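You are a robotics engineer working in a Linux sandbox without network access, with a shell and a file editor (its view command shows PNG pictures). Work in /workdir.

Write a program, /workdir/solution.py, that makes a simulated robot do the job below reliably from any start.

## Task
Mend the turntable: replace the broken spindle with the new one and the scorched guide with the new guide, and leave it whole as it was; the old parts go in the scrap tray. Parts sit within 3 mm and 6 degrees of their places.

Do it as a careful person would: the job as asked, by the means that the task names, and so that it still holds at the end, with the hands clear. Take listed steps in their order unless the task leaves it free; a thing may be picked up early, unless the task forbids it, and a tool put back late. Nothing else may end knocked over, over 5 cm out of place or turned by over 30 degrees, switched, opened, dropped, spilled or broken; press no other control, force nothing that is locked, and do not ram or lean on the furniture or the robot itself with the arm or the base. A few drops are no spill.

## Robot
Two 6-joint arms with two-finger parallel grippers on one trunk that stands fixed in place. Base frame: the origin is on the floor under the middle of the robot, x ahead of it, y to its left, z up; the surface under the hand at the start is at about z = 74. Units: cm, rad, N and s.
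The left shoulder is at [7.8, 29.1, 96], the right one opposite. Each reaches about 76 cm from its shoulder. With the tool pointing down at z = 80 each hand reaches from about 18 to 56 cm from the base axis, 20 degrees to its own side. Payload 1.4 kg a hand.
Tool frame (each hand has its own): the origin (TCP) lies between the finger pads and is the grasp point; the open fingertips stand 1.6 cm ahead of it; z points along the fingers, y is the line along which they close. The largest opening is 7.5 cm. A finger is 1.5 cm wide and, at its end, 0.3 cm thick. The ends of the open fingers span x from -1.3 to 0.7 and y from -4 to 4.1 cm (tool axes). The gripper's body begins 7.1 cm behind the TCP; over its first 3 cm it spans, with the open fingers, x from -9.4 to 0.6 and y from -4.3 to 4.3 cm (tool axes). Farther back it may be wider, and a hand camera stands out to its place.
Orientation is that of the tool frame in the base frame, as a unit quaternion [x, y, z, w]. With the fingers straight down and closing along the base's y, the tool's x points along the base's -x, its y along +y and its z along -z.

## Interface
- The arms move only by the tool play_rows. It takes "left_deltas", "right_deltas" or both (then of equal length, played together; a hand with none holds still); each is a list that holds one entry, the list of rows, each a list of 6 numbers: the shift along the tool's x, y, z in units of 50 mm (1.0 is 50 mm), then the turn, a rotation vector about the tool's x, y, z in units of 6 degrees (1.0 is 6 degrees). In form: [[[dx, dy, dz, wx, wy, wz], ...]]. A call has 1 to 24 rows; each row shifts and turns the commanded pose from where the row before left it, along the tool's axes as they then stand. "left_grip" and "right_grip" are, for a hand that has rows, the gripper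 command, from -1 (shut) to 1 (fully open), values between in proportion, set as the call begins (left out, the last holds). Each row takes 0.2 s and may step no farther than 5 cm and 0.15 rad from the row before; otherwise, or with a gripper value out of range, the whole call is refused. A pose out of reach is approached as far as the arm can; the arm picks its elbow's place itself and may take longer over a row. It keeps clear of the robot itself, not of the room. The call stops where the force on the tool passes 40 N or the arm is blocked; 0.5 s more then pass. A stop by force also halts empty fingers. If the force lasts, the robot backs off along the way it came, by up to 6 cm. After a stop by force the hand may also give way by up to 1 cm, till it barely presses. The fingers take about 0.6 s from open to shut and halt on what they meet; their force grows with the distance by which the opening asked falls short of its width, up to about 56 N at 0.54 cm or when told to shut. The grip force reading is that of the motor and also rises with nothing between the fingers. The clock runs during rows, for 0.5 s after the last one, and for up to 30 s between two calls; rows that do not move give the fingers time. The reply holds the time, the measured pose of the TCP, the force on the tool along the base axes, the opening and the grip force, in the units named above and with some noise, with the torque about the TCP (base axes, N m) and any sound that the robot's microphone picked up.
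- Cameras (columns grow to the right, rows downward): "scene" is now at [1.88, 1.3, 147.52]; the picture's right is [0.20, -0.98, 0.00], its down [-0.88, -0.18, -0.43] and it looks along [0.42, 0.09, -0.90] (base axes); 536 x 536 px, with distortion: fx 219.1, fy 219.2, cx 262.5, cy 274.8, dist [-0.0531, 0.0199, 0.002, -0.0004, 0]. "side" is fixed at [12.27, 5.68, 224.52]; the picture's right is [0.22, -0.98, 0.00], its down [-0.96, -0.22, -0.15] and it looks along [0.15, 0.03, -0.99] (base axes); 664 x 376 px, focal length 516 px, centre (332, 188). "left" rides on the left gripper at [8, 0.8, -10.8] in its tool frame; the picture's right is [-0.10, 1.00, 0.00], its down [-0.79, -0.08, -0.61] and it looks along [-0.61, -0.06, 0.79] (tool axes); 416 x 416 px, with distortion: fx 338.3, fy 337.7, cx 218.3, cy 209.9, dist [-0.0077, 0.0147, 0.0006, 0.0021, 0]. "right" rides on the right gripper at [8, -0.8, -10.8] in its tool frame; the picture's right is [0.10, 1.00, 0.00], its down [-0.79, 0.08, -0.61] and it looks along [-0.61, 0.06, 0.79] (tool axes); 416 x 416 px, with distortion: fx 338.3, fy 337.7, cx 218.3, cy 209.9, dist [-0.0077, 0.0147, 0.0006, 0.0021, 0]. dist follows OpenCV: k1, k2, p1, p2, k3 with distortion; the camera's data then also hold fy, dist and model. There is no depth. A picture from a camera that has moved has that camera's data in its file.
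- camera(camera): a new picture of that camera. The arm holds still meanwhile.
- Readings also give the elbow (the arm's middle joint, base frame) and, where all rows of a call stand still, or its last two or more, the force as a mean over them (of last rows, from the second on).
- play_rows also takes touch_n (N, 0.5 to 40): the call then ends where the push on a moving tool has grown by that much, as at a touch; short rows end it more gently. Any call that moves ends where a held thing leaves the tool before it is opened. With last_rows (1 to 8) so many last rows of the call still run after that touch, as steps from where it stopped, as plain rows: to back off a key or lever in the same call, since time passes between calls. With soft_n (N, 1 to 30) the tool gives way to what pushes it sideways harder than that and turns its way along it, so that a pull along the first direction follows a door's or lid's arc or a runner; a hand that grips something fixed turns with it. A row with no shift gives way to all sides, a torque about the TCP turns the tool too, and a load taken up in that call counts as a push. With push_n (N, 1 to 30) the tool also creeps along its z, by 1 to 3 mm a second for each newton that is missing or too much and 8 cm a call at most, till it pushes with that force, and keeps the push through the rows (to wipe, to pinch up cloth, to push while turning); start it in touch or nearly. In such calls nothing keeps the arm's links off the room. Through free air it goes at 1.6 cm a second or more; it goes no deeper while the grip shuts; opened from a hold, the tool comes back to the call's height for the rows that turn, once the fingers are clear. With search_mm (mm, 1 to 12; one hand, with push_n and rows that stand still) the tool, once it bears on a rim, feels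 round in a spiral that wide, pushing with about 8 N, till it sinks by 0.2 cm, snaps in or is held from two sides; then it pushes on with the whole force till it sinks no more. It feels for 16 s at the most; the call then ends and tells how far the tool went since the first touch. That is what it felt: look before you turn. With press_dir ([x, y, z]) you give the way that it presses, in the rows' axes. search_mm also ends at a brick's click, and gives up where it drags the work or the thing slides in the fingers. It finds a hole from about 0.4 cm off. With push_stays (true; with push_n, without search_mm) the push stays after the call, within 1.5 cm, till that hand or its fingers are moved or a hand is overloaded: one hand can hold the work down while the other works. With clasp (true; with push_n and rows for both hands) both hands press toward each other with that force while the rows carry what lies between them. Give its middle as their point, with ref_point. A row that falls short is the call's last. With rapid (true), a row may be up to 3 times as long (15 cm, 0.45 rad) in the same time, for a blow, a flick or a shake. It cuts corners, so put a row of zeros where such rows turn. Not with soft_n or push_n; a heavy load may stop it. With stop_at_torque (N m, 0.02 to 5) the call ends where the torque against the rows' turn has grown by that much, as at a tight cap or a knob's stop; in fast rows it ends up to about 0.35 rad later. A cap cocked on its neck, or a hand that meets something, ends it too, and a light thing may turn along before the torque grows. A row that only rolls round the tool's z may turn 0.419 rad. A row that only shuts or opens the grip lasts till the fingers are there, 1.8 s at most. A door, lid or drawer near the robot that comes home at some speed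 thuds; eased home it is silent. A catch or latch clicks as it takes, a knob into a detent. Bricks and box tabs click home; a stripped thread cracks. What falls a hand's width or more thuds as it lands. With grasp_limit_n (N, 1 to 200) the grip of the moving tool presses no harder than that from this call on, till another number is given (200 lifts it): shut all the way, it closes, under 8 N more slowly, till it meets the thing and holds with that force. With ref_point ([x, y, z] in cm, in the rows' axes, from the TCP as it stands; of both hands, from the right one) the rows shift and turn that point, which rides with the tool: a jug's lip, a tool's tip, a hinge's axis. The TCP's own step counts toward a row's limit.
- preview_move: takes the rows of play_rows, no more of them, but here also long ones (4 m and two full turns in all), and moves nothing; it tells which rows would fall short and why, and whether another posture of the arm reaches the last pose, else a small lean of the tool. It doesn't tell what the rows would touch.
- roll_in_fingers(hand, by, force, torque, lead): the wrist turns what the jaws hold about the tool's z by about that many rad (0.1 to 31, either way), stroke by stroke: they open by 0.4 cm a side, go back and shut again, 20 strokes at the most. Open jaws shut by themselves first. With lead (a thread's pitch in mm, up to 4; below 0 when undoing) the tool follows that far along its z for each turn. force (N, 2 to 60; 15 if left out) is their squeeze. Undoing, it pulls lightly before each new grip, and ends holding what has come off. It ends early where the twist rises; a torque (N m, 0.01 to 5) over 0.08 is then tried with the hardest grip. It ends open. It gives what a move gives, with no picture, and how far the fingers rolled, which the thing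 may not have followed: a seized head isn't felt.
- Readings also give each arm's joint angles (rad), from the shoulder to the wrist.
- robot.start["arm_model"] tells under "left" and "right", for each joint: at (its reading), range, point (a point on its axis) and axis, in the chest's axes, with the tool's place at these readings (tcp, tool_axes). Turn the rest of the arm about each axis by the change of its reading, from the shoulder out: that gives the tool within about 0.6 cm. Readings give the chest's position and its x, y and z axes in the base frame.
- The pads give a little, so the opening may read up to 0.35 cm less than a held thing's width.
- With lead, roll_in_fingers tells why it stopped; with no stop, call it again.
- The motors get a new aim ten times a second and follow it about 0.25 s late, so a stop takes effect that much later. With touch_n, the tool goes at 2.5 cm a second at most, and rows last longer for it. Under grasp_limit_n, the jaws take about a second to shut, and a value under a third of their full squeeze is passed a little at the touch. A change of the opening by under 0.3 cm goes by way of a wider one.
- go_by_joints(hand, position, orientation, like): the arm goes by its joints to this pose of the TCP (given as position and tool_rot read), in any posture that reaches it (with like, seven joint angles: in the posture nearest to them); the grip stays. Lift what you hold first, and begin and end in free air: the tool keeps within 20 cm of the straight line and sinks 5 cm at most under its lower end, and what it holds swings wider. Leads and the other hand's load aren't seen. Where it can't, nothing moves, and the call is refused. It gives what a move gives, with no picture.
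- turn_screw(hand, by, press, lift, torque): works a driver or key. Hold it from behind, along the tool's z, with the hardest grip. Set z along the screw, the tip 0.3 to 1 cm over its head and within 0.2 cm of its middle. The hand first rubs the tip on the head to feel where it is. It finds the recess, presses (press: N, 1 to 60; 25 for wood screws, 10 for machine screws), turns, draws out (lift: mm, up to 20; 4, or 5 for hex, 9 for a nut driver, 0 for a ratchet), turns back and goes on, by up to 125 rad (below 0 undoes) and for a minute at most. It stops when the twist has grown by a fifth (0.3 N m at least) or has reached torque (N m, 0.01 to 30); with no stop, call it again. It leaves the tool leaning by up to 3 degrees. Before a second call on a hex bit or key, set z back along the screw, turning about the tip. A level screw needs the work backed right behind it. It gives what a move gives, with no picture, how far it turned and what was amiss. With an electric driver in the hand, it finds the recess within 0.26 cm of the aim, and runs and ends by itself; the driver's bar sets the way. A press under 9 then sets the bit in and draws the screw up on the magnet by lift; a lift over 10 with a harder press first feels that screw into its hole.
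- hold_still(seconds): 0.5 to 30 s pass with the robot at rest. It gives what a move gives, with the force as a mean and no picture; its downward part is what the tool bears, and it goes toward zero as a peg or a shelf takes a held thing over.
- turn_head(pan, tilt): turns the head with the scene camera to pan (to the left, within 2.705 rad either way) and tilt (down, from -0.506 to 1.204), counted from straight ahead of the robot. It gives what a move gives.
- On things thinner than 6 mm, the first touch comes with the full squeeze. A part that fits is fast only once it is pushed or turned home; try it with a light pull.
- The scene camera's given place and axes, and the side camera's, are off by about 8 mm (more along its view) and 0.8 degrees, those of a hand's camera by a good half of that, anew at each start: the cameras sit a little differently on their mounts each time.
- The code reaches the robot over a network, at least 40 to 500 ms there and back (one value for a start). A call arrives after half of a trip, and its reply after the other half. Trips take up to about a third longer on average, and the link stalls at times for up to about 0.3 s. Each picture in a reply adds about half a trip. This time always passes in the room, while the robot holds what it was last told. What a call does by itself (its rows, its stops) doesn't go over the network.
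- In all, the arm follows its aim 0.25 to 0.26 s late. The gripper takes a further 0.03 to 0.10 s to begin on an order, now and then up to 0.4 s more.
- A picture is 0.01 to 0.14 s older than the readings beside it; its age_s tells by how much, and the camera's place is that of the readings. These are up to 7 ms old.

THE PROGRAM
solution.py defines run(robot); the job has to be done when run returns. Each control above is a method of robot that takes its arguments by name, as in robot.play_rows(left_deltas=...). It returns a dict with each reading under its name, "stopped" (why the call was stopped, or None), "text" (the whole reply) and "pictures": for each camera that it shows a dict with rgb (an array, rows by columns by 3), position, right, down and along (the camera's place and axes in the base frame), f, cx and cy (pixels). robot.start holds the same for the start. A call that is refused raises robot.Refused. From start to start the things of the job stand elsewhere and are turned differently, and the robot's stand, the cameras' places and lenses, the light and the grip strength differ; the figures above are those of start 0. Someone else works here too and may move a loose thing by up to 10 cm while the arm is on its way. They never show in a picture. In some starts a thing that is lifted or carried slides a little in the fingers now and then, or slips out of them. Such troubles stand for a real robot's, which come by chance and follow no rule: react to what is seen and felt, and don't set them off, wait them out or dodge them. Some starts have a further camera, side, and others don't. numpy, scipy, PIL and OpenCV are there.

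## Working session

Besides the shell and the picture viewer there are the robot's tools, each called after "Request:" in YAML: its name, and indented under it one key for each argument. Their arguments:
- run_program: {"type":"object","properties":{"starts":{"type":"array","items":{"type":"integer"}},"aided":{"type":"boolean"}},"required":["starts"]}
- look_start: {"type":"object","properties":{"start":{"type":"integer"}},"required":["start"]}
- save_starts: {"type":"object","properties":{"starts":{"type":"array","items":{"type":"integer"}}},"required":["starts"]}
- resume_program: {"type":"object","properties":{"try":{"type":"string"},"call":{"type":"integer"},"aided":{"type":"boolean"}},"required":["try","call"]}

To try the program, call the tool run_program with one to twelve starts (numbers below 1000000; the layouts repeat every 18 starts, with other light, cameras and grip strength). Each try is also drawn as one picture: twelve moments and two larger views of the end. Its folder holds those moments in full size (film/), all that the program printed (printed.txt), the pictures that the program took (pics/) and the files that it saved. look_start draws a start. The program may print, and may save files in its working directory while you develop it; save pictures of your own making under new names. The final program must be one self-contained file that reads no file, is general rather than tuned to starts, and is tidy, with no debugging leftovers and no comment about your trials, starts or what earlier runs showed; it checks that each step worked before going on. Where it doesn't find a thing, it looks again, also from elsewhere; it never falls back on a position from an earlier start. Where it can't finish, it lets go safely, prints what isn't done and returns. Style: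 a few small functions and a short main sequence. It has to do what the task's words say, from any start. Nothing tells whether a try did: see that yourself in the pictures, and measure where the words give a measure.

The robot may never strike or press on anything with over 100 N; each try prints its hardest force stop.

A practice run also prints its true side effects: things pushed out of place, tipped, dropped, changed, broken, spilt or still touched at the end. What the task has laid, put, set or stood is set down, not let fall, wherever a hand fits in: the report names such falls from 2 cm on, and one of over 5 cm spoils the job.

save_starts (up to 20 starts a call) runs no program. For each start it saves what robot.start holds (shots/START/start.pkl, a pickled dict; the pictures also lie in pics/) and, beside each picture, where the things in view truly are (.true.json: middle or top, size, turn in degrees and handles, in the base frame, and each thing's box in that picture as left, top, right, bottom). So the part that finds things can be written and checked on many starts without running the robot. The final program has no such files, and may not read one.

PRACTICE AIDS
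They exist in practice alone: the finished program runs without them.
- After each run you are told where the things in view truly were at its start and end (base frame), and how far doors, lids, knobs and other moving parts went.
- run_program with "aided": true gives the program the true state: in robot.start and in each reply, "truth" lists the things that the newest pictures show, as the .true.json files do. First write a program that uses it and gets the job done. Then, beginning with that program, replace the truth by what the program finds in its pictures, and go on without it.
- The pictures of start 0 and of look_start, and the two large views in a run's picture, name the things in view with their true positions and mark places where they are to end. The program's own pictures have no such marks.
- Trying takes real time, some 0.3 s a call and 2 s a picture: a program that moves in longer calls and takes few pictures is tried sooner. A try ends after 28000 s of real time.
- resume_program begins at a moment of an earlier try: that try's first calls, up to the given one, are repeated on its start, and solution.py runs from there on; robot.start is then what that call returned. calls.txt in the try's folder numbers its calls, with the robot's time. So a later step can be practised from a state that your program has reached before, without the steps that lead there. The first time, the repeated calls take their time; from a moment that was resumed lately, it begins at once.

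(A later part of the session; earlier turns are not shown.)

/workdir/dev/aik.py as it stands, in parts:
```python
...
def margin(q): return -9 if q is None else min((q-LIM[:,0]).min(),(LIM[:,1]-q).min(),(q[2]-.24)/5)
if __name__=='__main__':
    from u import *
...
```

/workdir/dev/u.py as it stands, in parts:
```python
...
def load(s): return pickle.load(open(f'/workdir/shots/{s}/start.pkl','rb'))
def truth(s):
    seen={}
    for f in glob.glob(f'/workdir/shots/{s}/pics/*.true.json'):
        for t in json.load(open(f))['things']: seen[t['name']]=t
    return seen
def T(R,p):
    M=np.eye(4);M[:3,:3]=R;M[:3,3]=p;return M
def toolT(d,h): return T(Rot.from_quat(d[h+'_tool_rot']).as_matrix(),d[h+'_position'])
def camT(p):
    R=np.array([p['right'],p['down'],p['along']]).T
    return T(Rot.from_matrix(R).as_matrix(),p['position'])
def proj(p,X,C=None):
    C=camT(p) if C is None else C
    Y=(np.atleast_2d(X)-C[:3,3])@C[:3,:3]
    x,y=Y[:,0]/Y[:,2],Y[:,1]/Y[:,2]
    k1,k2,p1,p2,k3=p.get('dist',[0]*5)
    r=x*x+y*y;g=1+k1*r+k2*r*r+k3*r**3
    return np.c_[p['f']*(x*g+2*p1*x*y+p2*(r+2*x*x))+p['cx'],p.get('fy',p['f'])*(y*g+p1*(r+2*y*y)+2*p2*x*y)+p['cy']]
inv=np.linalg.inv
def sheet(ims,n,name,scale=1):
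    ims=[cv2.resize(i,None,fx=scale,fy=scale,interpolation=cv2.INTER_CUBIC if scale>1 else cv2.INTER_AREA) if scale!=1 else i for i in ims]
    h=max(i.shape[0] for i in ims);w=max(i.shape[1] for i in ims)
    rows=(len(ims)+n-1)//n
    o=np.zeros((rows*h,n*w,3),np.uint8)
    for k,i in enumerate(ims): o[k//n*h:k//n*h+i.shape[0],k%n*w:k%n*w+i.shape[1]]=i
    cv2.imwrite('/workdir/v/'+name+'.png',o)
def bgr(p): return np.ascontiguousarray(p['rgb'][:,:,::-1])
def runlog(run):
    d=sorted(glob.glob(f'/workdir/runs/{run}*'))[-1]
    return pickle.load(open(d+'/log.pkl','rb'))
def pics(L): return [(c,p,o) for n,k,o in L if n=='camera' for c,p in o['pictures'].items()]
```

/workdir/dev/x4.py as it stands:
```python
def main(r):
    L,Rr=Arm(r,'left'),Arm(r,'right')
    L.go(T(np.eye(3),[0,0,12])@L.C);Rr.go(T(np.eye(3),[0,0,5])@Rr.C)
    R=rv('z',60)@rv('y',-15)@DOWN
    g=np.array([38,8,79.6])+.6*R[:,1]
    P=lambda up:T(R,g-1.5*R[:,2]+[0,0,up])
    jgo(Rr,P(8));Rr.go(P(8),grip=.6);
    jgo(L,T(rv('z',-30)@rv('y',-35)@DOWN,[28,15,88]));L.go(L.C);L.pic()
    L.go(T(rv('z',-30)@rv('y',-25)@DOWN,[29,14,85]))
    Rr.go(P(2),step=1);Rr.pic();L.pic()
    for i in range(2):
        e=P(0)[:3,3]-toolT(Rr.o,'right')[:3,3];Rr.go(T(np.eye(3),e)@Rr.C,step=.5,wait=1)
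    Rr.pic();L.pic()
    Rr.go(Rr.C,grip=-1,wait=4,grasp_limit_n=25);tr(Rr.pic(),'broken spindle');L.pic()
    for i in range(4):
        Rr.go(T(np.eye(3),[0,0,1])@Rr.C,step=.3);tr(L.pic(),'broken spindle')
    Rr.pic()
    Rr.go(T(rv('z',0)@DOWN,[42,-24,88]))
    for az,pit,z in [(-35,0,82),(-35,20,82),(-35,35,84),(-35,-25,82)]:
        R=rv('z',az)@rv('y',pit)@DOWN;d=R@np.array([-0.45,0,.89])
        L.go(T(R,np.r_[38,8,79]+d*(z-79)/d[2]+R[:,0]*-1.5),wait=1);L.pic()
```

Request:
resume_program:
  try: "008_start18"
  call: 104
  aided: true

```text
start 18: the program crashed; ended at 110 s after 5 calls; force stops 0; side effects: none; picture: runs/009_start18/film.png
truly, at the start (base frame, cm): new guide middle [32.1, 41.1, 74.7], turned -68.0 degrees; glass platter middle [38.0, 8.0, 81.1], turned -90.0 degrees; new spindle middle [25.0, -9.6, 75.4], turned 23.0 degrees; scrap top [44.5, -24.0, 74.4], turned -90.0 degrees; drilled block middle [26.5, -17.0, 74.8], turned -90.0 degrees; first new guide wheel middle [35.2, 33.7, 74.7], turned to 0.0 degrees (shut 0.0, open 360.0); scrap tray middle [44.5, -24.0, 75.5], turned -90.0 degrees
truly, at the end (base frame, cm): new guide middle [32.1, 41.1, 74.7], turned -68.0 degrees; glass platter middle [37.5, 62.6, 75.2], turned -4.0 degrees; new spindle middle [25.0, -9.6, 75.4], turned 23.0 degrees; broken spindle middle [38.3, 7.8, 79.0], turned -90.0 degrees; scorched guide middle [37.9, 8.8, 79.4], turned -39.0 degrees; scrap top [44.5, -24.0, 74.4], turned -90.0 degrees; first scorched guide wheel middle [44.2, 3.8, 79.2], turned to -51.1 degrees (shut 0.0, open 360.0); second scorched guide wheel middle [39.2, 16.7, 79.7], turned to -5.8 degrees (shut 0.0, open 360.0); first new guide wheel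 middle [35.2, 33.7, 74.7], turned to 0.0 degrees (shut 0.0, open 360.0); drilled block middle [26.5, -17.0, 74.8], turned -90.0 degrees; leaflet middle [70.8, 14.5, 87.3], turned -103.0 degrees; scrap tray middle [44.5, -24.0, 75.5], turned -90.0 degrees
truly, parts that move: first new guide wheel turns from 0 (shut) to 360 (open) degrees: 0 at the start, 0 to 0 on the way, 0 at the end; second scorched guide wheel turns from 0 (shut) to 360 (open) degrees: -5.8 at the start, -5.8 to -5.8 on the way, -5.8 at the end; third scorched guide wheel turns from 0 (shut) to 360 (open) degrees: 37.9 at the start, 37.9 to 37.9 on the way, 37.9 at the end; first scorched guide wheel turns from 0 (shut) to 360 (open) degrees: -51.1 at the start, -51.1 to -51.1 on the way, -51.1 at the end; third new guide wheel turns from 0 (shut) to 360 (open) degrees: -0 at the start, -0 to -0 on the way, -0 at the end
106.7 left cmd [36.63 60.55 90.78] err [ 0.12  0.06 -0.29] [ 0.99 -1.1  -0.22] [-1.1, -0.3, -1.6] [0.04, -0.07, 0.06] 7.49 0.0 None 
107.9 right cmd [36.19  4.19 90.59] err [0.17 0.7  0.  ] [ 0.98 -0.99  0.72] [0.8, -0.3, -1.8] [0.12, 0.02, 0.04] 7.49 0.0 None 
109.0 jgo [37.29  7.96 89.05] err [0.48 0.03 0.15] [ 0.01 -2.36  2.96] None
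109.9 right cmd [37.29  7.96 89.05] err [ 0.04 -0.01  0.45] [ 0.13 -0.9   0.64] [-5.2, -6.2, -2.3] [-0.01, -0.05, 0.05] 6.01 0.2 None 
Traceback (most recent call last):
  File "solution.py", line 24, in run
    try: main(r)
         ~~~~^^^
  File "solution.py", line 84, in main
    jgo(L,T(rv('z',-30)@rv('y',-35)@DOWN,[28,15,88]));L.go(L.C);L.pic()
    ~~~^^^^^^^^^^^^^^^^^^^^^^^^^^^^^^^^^^^^^^^^^^^^^^
  File "solution.py", line 75, in jgo
    o=a.o=a.r.go_by_joints(hand=a.h,position=list(map(float,B[:3,3])),orientation=list(map(float,Rot.from_matrix(B[:3,:3]).as_quat())));a.C=B
          ~~~~~~~~~~~~~~~~^^^^^^^^^^^^^^^^^^^^^^^^^^^^^^^^^^^^^^^^^^^^^^^^^^^^^^^^^^^^^^^^^^^^^^^^^^^^^^^^^^^^^^^^^^^^^^^^^^^^^^^^^^^^^
  File "solution.py", line 13, in f
    o=getattr(s._r,n)(**k);s.log.append((n,k,o));s.last=o;return o
Refused: it found no way there; nothing moved
```

```bash
cd /workdir/dev; sed -i "s/jgo(L,T(rv('z',-30)@rv('y',-35)@DOWN,\[28,15,88\]));L.go(L.C);L.pic()/L.go(T(rv('z',-30)@DOWN,[30,26,91]));L.go(T(rv('z',-50)@rv('y',-25)@DOWN,[29,19,86]));L.pic()/; s/L.go(T(rv('z',-30)@rv('y',-25)@DOWN,\[29,14,85\]))/L.go(T(rv('z',-45)@rv('y',-25)@DOWN,[30,16.5,83.5]))/" x4.py; cat x_base.py x4.py > ../solution.py
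```

```text
(no output)
```

Request:
resume_program:
  try: "008_start18"
  call: 104
  aided: true

```text
start 18: the program ran to its end; ended at 142 s after 36 calls; force stops 2, the hardest at 40 N; side effects: tt guide old is still touched; picture: runs/010_start18/film.png
truly, at the start (base frame, cm): new guide middle [32.1, 41.1, 74.7], turned -68.0 degrees; glass platter middle [38.0, 8.0, 81.1], turned -90.0 degrees; new spindle middle [25.0, -9.6, 75.4], turned 23.0 degrees; scrap top [44.5, -24.0, 74.4], turned -90.0 degrees; drilled block middle [26.5, -17.0, 74.8], turned -90.0 degrees; first new guide wheel middle [35.2, 33.7, 74.7], turned to 0.0 degrees (shut 0.0, open 360.0); scrap tray middle [44.5, -24.0, 75.5], turned -90.0 degrees
truly, at the end (base frame, cm): new guide middle [32.1, 41.1, 74.7], turned -68.0 degrees; glass platter middle [37.5, 62.6, 75.2], turned -4.0 degrees; new spindle middle [25.0, -9.6, 75.4], turned 23.0 degrees; broken spindle middle [38.3, 7.8, 79.0], turned -90.0 degrees; scorched guide middle [37.7, 8.3, 79.3], turned -41.0 degrees; scrap top [44.5, -24.0, 74.4], turned -90.0 degrees; scrap tray middle [44.5, -24.0, 75.5], turned -90.0 degrees; drilled block middle [26.5, -17.0, 74.8], turned -90.0 degrees; leaflet middle [70.8, 14.5, 87.3], turned -103.0 degrees
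truly, parts that move: first new guide wheel turns from 0 (shut) to 360 (open) degrees: 0 at the start, 0 to 0 on the way, 0 at the end; third scorched guide wheel turns from 0 (shut) to 360 (open) degrees: 37.9 at the start, 37.9 to 37.9 on the way, 37.9 at the end; first scorched guide wheel turns from 0 (shut) to 360 (open) degrees: -51.1 at the start, -51.1 to -51.1 on the way, -51.1 at the end; second scorched guide wheel turns from 0 (shut) to 360 (open) degrees: -5.8 at the start, -5.8 to -5.8 on the way, -5.8 at the end; third new guide wheel turns from 0 (shut) to 360 (open) degrees: -0 at the start, -0 to -0 on the way, -0 at the end; second new guide wheel turns from 0 (shut) to 360 (open) degrees: -0 at the start, -0 to -0 on the way, -0 at the end
4] 7.49 0.0 None 
116.3 left cmd [30.  16.5 83.5] err [-0.93  0.44 -0.15] [ 1.36 -0.27 -2.16] [1.3, 1.0, 3.0] [0.03, 0.1, -0.04] 7.49 0.0 None 
118.3 right cmd [37.29  7.96 83.05] err [-0.5   1.03  2.94] [3.43 0.11 1.62] [-0.8, 0.0, 8.9] [0.51, -0.17, 0.23] 6.01 1.3 None 
121.4 right cmd [37.78  6.94 78.11] err [-1.21  3.85  5.57] [9.43 0.78 4.18] [-6.0, -1.8, 14.0] [0.93, -0.33, 0.36] 6.04 3.1 None 
122.8 right cmd [38.5   4.11 75.48] err [-1.39  6.34  7.12] [10.13  0.07  3.01] [1.2, 1.6, 0.3] [0.01, 0.01, -0.06] 5.81 0.0 stopped in row 5 (right hand): the force on the tool passed its limit at 40 N (the readings are from after the stop); the commanded pose is now the measured one 
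127.2 right cmd [37.11 10.45 82.6 ] err [0.01 0.03 0.01] [-0.13 -0.16  0.48] [-0.3, 0.5, 0.4] [0.04, 0.02, -0.09] 0.0 26.0 None 
     broken spindle [38.3, 7.8, 79.0] yaw -90.0 tilt 0 [77.6, 80.5]
128.7 right cmd [37.11 10.45 83.6 ] err [-0.29 -0.31 -1.04] [-0.99  0.55  0.56] [-2.4, -2.0, -2.0] [0.11, -0.01, -0.03] 0.0 25.4 None 
     broken spindle [38.3, 7.8, 79.0] yaw -90.0 tilt 0 [77.6, 80.5]
130.1 right cmd [37.11 10.45 84.6 ] err [-0.3  -0.39 -1.45] [-1.26  0.81  0.44] [-1.8, -2.3, -1.4] [0.1, -0.02, -0.02] 0.0 25.6 None 
     broken spindle [38.3, 7.8, 79.0] yaw -90.0 tilt 0 [77.6, 80.5]
131.6 right cmd [37.11 10.45 85.6 ] err [-0.39 -0.44 -1.94] [-1.78  1.14  0.67] [-0.8, 0.1, -0.9] [0.07, -0.02, -0.05] 0.0 25.7 None 
     broken spindle [38.3, 7.8, 79.0] yaw -90.0 tilt 0 [77.6, 80.5]
133.0 right cmd [37.11 10.45 86.6 ] err [-0.32 -0.47 -2.14] [-1.89  1.37  0.55] [0.2, 0.5, -3.4] [0.08, -0.01, 0.0] 0.0 26.3 None 
     broken spindle [38.3, 7.8, 79.0] yaw -90.0 tilt 0 [77.6, 80.5]
136.5 right cmd [ 42. -24.  88.] err [0.49 0.21 0.38] [ 0.11 -1.37  1.83] [-4.8, -1.2, -0.9] [0.1, -0.04, 0.05] 0.0 26.3 None 
138.3 left cmd [37.99  8.01 82.  ] err [-8.65  8.16 -0.59] [16.82 19.53 -0.71] [-10.4, 10.2, 9.3] [-0.2, 0.22, -0.31] 7.49 0.0 None 
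140.1 left cmd [38.86  7.4  81.49] err [-6.94  6.47  0.28] [13.58 12.54  2.86] [6.0, -4.4, 0.8] [0.06, -0.07, 0.01] 7.49 0.0 stopped in row 5 (left hand): the force on the tool passed its limit at 40 N (the readings are from after the stop); the commanded pose is now the measured one 
140.9 left cmd [39.6   6.88 83.14] err [-7.68  6.99 -1.36] [5.25 0.07 2.32] [6.2, -4.5, 1.0] [0.12, -0.01, -0.04] 7.49 0.0 None 
141.8 left cmd [35.99  9.41 82.63] err [-4.07  4.46 -0.85] [38.34 50.11  4.35] [6.6, -4.3, 2.0] [0.06, -0.01, 0.03] 7.49 0.0 None
```

```bash
cd /workdir/dev; python3 -c "
from u import *
L=runlog('010');P=pics(L)
ims=[bgr(p)[::-1,::-1] for c,p,o in P]
f=sorted(glob.glob('../runs/010_start18/film/*'))
sheet(ims[:3]+[cv2.resize(cv2.imread(f[3]),(416,416))],4,'a',1.2)
for n,k,o in L[1:]:
    if n!='camera':
      x=[l[:230] for l in o['text'].split('\n') if not l.startswith(('left_','right_','chest','t:')) and 'allow' not in l]
      if x: print(o['t'],x)
"
```

```text
122.8 ['stops so far: 1, the hardest at 40 N', 'stopped in row 5 (right hand): the force on the tool passed its limit at 40 N (the readings are from after the stop); the commanded pose is now the measured one']
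127.2 ['stops so far: 1, the hardest at 40 N']
128.7 ['stops so far: 1, the hardest at 40 N']
130.1 ['stops so far: 1, the hardest at 40 N']
131.6 ['stops so far: 1, the hardest at 40 N']
133.0 ['stops so far: 1, the hardest at 40 N']
136.5 ['stops so far: 1, the hardest at 40 N']
138.3 ['stops so far: 1, the hardest at 40 N']
140.1 ['stops so far: 2, the hardest at 40 N', 'stopped in row 5 (left hand): the force on the tool passed its limit at 40 N (the readings are from after the stop); the commanded pose is now the measured one']
140.9 ['left hand out of reach, approached as far as the arm can: row 1 (row 1: joint 4 at its end (1 is at the shoulder); short by 2.0 cm and 0.017 rad)', 'stops so far: 2, the hardest at 40 N']
141.8 ['left hand out of reach, approached as far as the arm can: row 1 (row 1: joint 4 at its end (1 is at the shoulder); short by 0.4 cm and 0.087 rad)', 'stops so far: 2, the hardest at 40 N']
```

View /workdir/v/a.png

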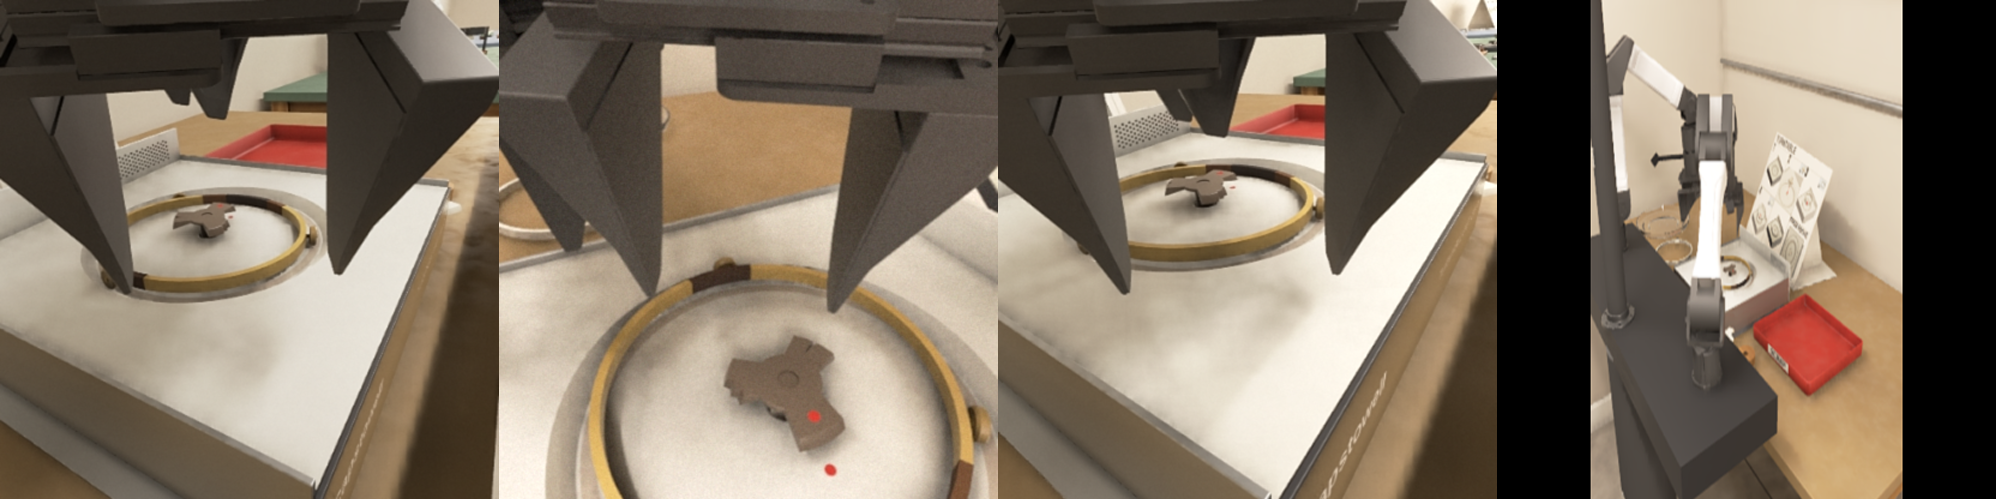

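```bash
cd /workdir/dev; cat >> u.py <<'EOF'
def ortho(p,c,z,half,res,C=None,img=None):
    n=int(2*half/res);g=(np.arange(n)-(n-1)/2)*res
    X=np.stack(np.broadcast_arrays(c[0]-g[:,None],c[1]-g[None,:],z),-1).reshape(-1,3)
    uv=proj(p,X,C).astype(np.float32).reshape(n,n,2)
    return cv2.remap(bgr(p) if img is None else img,uv[...,0],uv[...,1],cv2.INTER_CUBIC)
ALL=sorted(int(x) for x in os.listdir('/workdir/shots'))
EOF
cat > an2.py <<'EOF'
from u import *
from scipy.optimize import least_squares
# true poses of the side cameras from the true boxes, then a median top view
def corners(t):
    s=np.array(t['size'])/2;R=Rot.from_euler('z',t['yaw'],degrees=True)
    return R.apply([[a*s[0],b*s[1],c*s[2]] for a in(-1,1) for b in(-1,1) for c in(-1,1)])+t['centre']
def truecam(s,cam):
    d=load(s);p=d['pictures'][cam];C0=camT(p)
    th=[t for t in json.load(open(f'/workdir/shots/{s}/pics/000_{cam}.true.json'))['things'] if 'box' in t]
    a=np.linspace(0,2*np.pi,90)
    def circ(c,r,z): return np.c_[c[0]+r*np.cos(a),c[1]+r*np.sin(a),a*0+z]
    def pts(t):
        c=t['centre']
        if t['name']=='glass platter': return np.r_[circ(c,12.25,82.2),circ(c,11.4,80.6)]
        if t['name']=='drilled block': return np.r_[circ(c,2.8,74),circ(c,2.8,75.6)]
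        if t['name']=='new guide': return np.r_[circ(c,7.55,74.3),circ(c,7.55,75.1)]
        if t['name']=='scrap tray': return corners(t)
    def f(x):
        C=C0@T(Rot.from_rotvec(x[3:]).as_matrix(),x[:3]);e=[x[:3]/.8,x[3:]/.014]
        for t in th:
            X=pts(t)
            if X is None: continue
            uv=proj(p,X,C);e.append((np.r_[uv.min(0),uv.max(0)]-t['box'])/.4)
        return np.concatenate(e)
    r=least_squares(f,np.zeros(6),loss='soft_l1');x=r.x
    return p,C0@T(Rot.from_rotvec(x[3:]).as_matrix(),x[:3]),np.median(np.abs(r.fun[6:]))*.4
if __name__=='__main__':
  ims=[];big=[]
  for s in ALL:
    p,C,e=truecam(s,'side');c=truth(s)['glass platter']['centre']
    ims.append(ortho(p,c,79.2,20,.04,C))
    if s<18:
        im=ortho(p,[45,0],74,100,.5,C)[100:300].copy()
        for x in range(0,100,20): cv2.line(im,(0,int(100-(x-45)*2)),(400,int(100-(x-45)*2)),(255,0,0),1)
        for y in range(-80,100,20): cv2.line(im,(int(200-y*2),0),(int(200-y*2),200),(255,0,0) if y else (0,0,255),1)
        cv2.putText(im,str(s),(3,15),0,.6,(0,0,255),2);big.append(im)
  im=np.median(ims,0).astype(np.uint8)
  for k in range(-19,20):
    u=int(499.5+k*25);l=20 if k%5==0 else 8
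    for b in [100,500,880]:
        cv2.line(im,(u,b-l),(u,b),(255,0,0),1);cv2.line(im,(b-l,u),(b,u),(255,0,0),1)
  cv2.imwrite('../v/a.png',im);sheet(big,4,'b',1.2)
EOF
python3 an2.py
```

```text
(no output)
```

View /workdir/v/a.png

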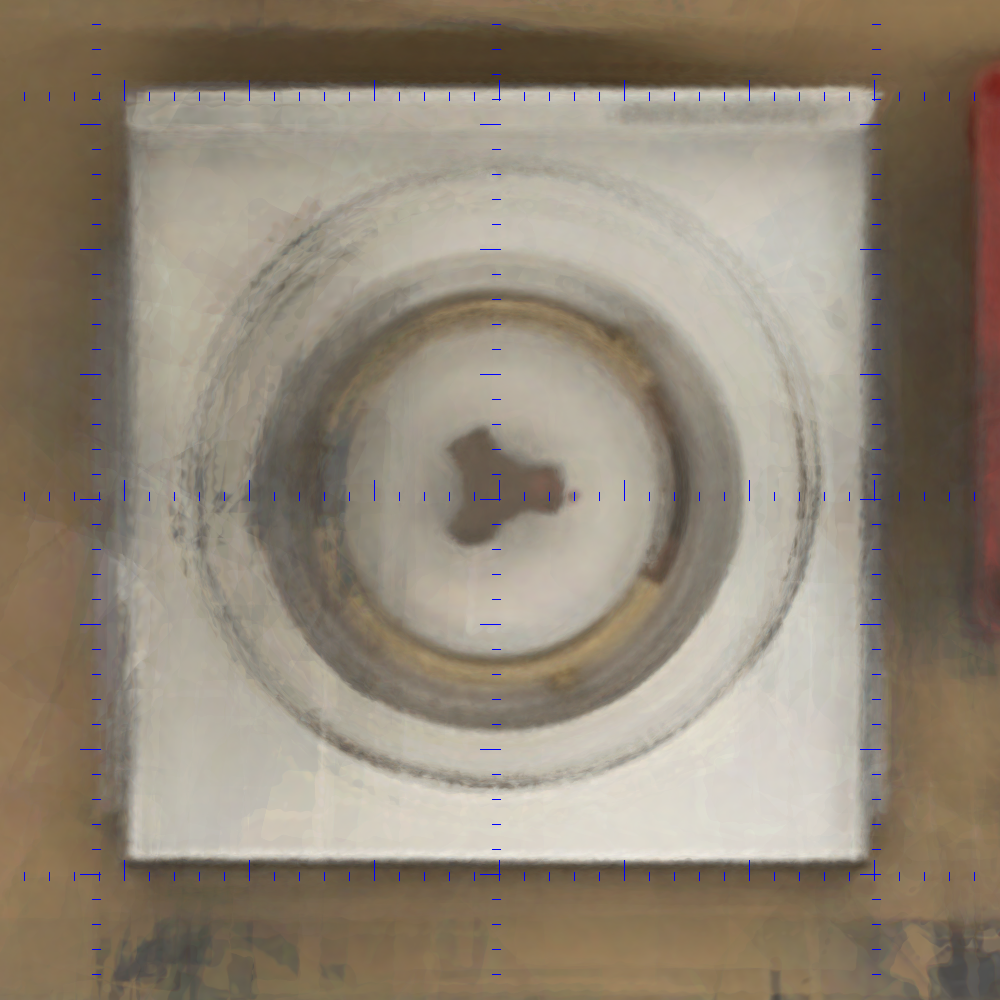

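View /workdir/v/b.png

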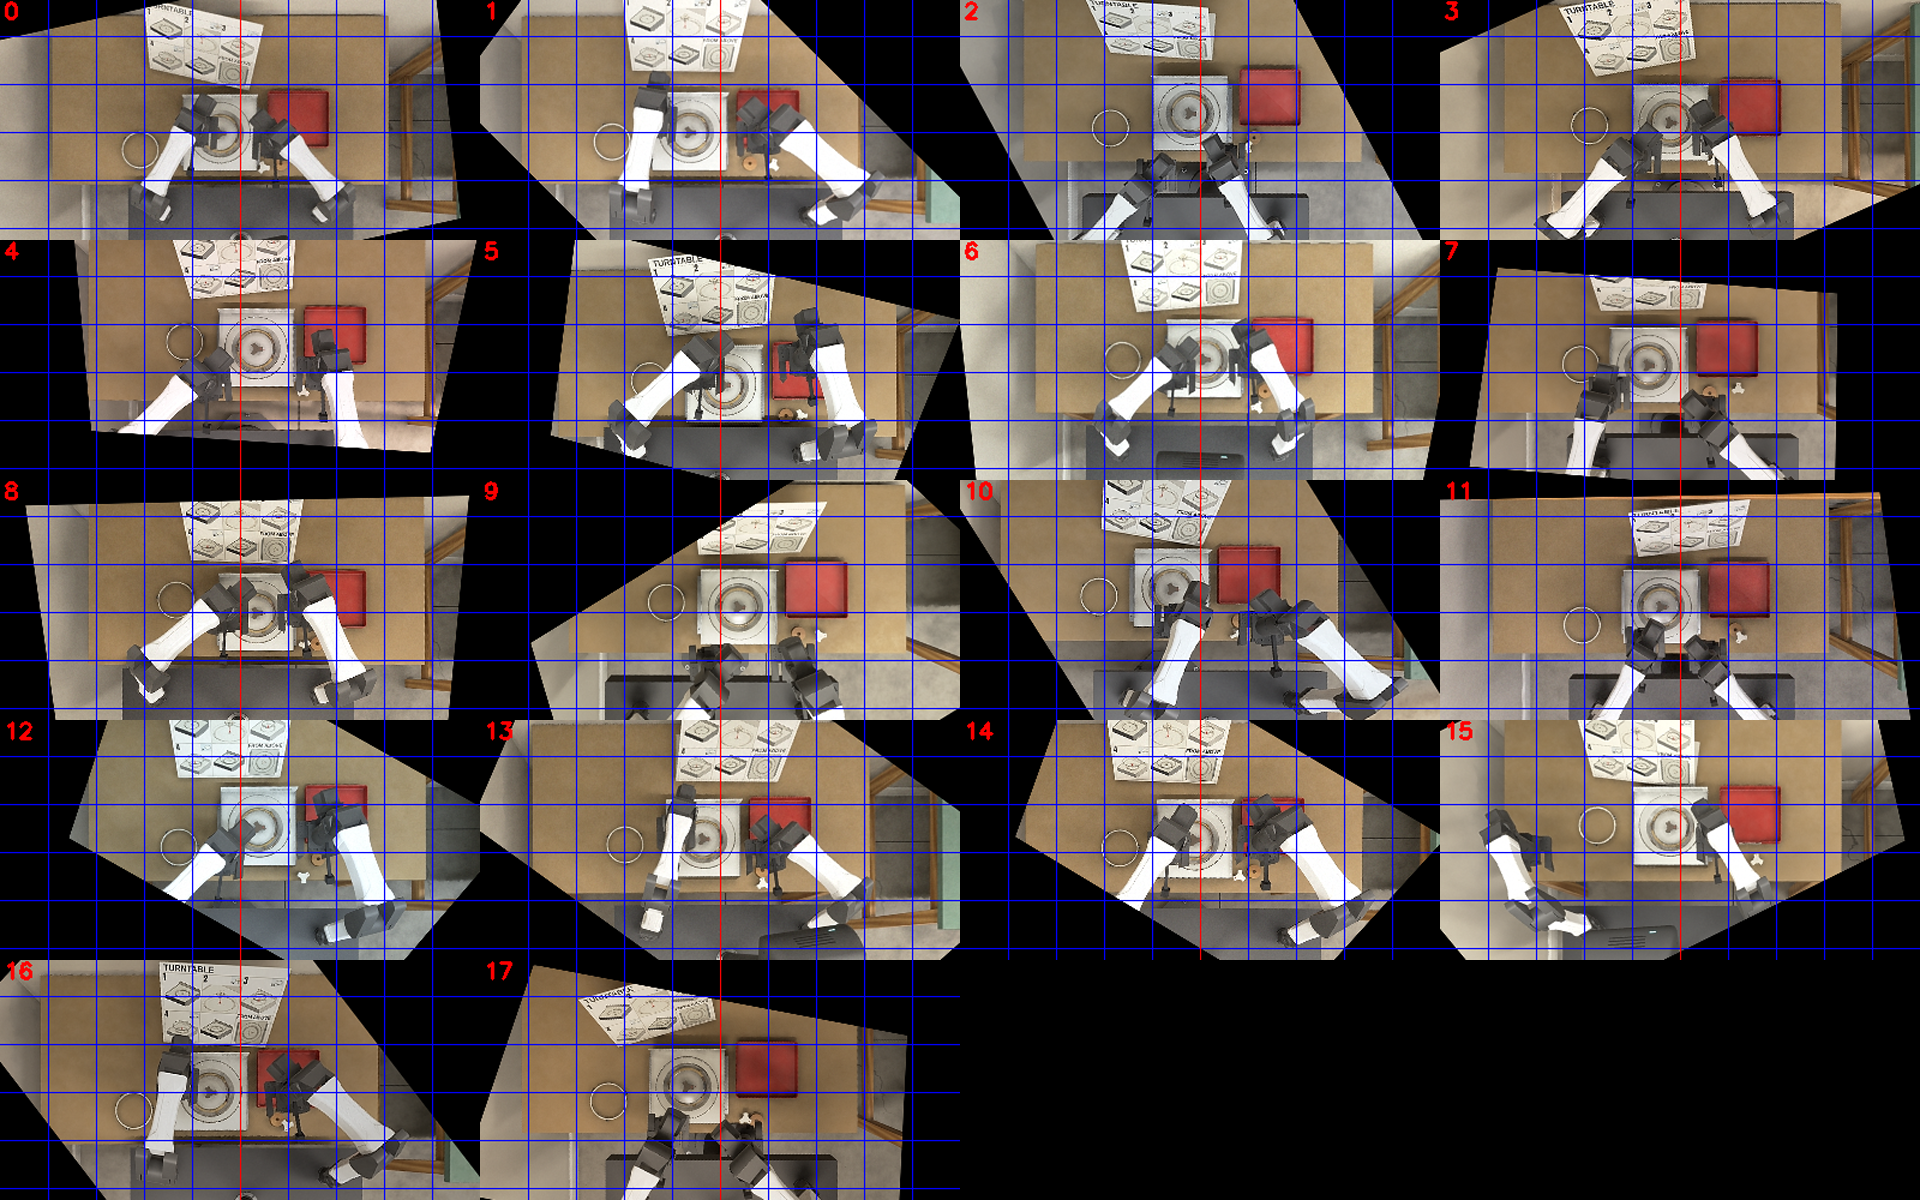

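```bash
cd /workdir/dev; cat > an3.py <<'EOF'
from u import *
P=pics(runlog('004'))[:4]
a=cv2.resize(bgr(P[0][1])[150:260,60:140],None,fx=7,fy=7,interpolation=cv2.INTER_CUBIC)
b=cv2.resize(bgr(P[3][1])[150:260,170:250],None,fx=7,fy=7,interpolation=cv2.INTER_CUBIC)
d=load(11);c=cv2.resize(bgr(d['pictures']['scene'])[20:220,10:230],None,fx=2.8*1.37,fy=2.8*1.37,interpolation=cv2.INTER_CUBIC)
o=np.hstack([a[:760],b[:760],c[:760]]);o=(255*(o/255.)**.6).astype(np.uint8);cv2.imwrite('../v/a.png',o)
# triangulate the outline from the openings
M=np.mean([inv(toolT(load(s),'right'))@camT(load(s)['pictures']['right']) for s in ALL],0);print(M)
print(np.mean([inv(toolT(load(s),'left'))@camT(load(s)['pictures']['left']) for s in ALL],0))
W=[7.49,4.9,2.59,0]
ys=np.arange(-14,14,.01)
for z in np.arange(2.4,-6,-.4):
    X=np.c_[ys*0,ys,ys*0+z];E=[]
    for (c_,p,o),w in zip(P,W):
        uv=proj(p,X,M).astype(np.float32)[None];v=cv2.remap(p['rgb'][...,0].astype(np.float32),uv[...,0],uv[...,1],cv2.INTER_LINEAR,borderMode=cv2.BORDER_REPLICATE)[0]
        e=ys[np.nonzero(np.diff(v<118))[0]]
        E.append(e if len(e)==4 else [e[0],np.nan,np.nan,e[1]] if len(e)==2 and w==0 else [np.nan]*4)
    E=np.array(E);s='%.1f '%z
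    for i,j in [(0,3),(1,2)]:
        g=E[:,j]-E[:,i];k=np.isfinite(g)
        if i==1:k[3]=False
        if k.sum()<2: continue
        a,b=np.polyfit(np.array(W)[k],g[k],1);t=1/a
        pt=M[:3,3]+t*(np.array([0,np.mean((E[:,j]+E[:,i])[k])/2,z])-M[:3,3])
        s+=f'  {pt.round(2)} off {b*t/2:.2f}'
    print(s)
EOF
python3 an3.py
```

```text
[[  0.098  -0.787  -0.61    7.984]
 [  0.995   0.077   0.06   -0.783]
 [ -0.     -0.613   0.79  -10.774]
 [  0.      0.      0.      1.   ]]
[[ -0.098  -0.787  -0.609   7.982]
 [  0.995  -0.077  -0.06    0.78 ]
 [  0.     -0.612   0.791 -10.881]
 [  0.      0.      0.      1.   ]]
2.4 
2.0 
1.6 
1.2 
0.8 
0.4 
0.0 
-0.4 
-0.8 
-1.2 
-1.6 
-2.0 
-2.4 
-2.8 
-3.2 
-3.6 
-4.0 
-4.4 
-4.8 
-5.2   [ 1.08 -0.32 -5.95] off 2.27  [-3.69 -0.38 -2.62] off 0.15
-5.6   [ 1.33 -0.34 -6.47] off 2.19
```

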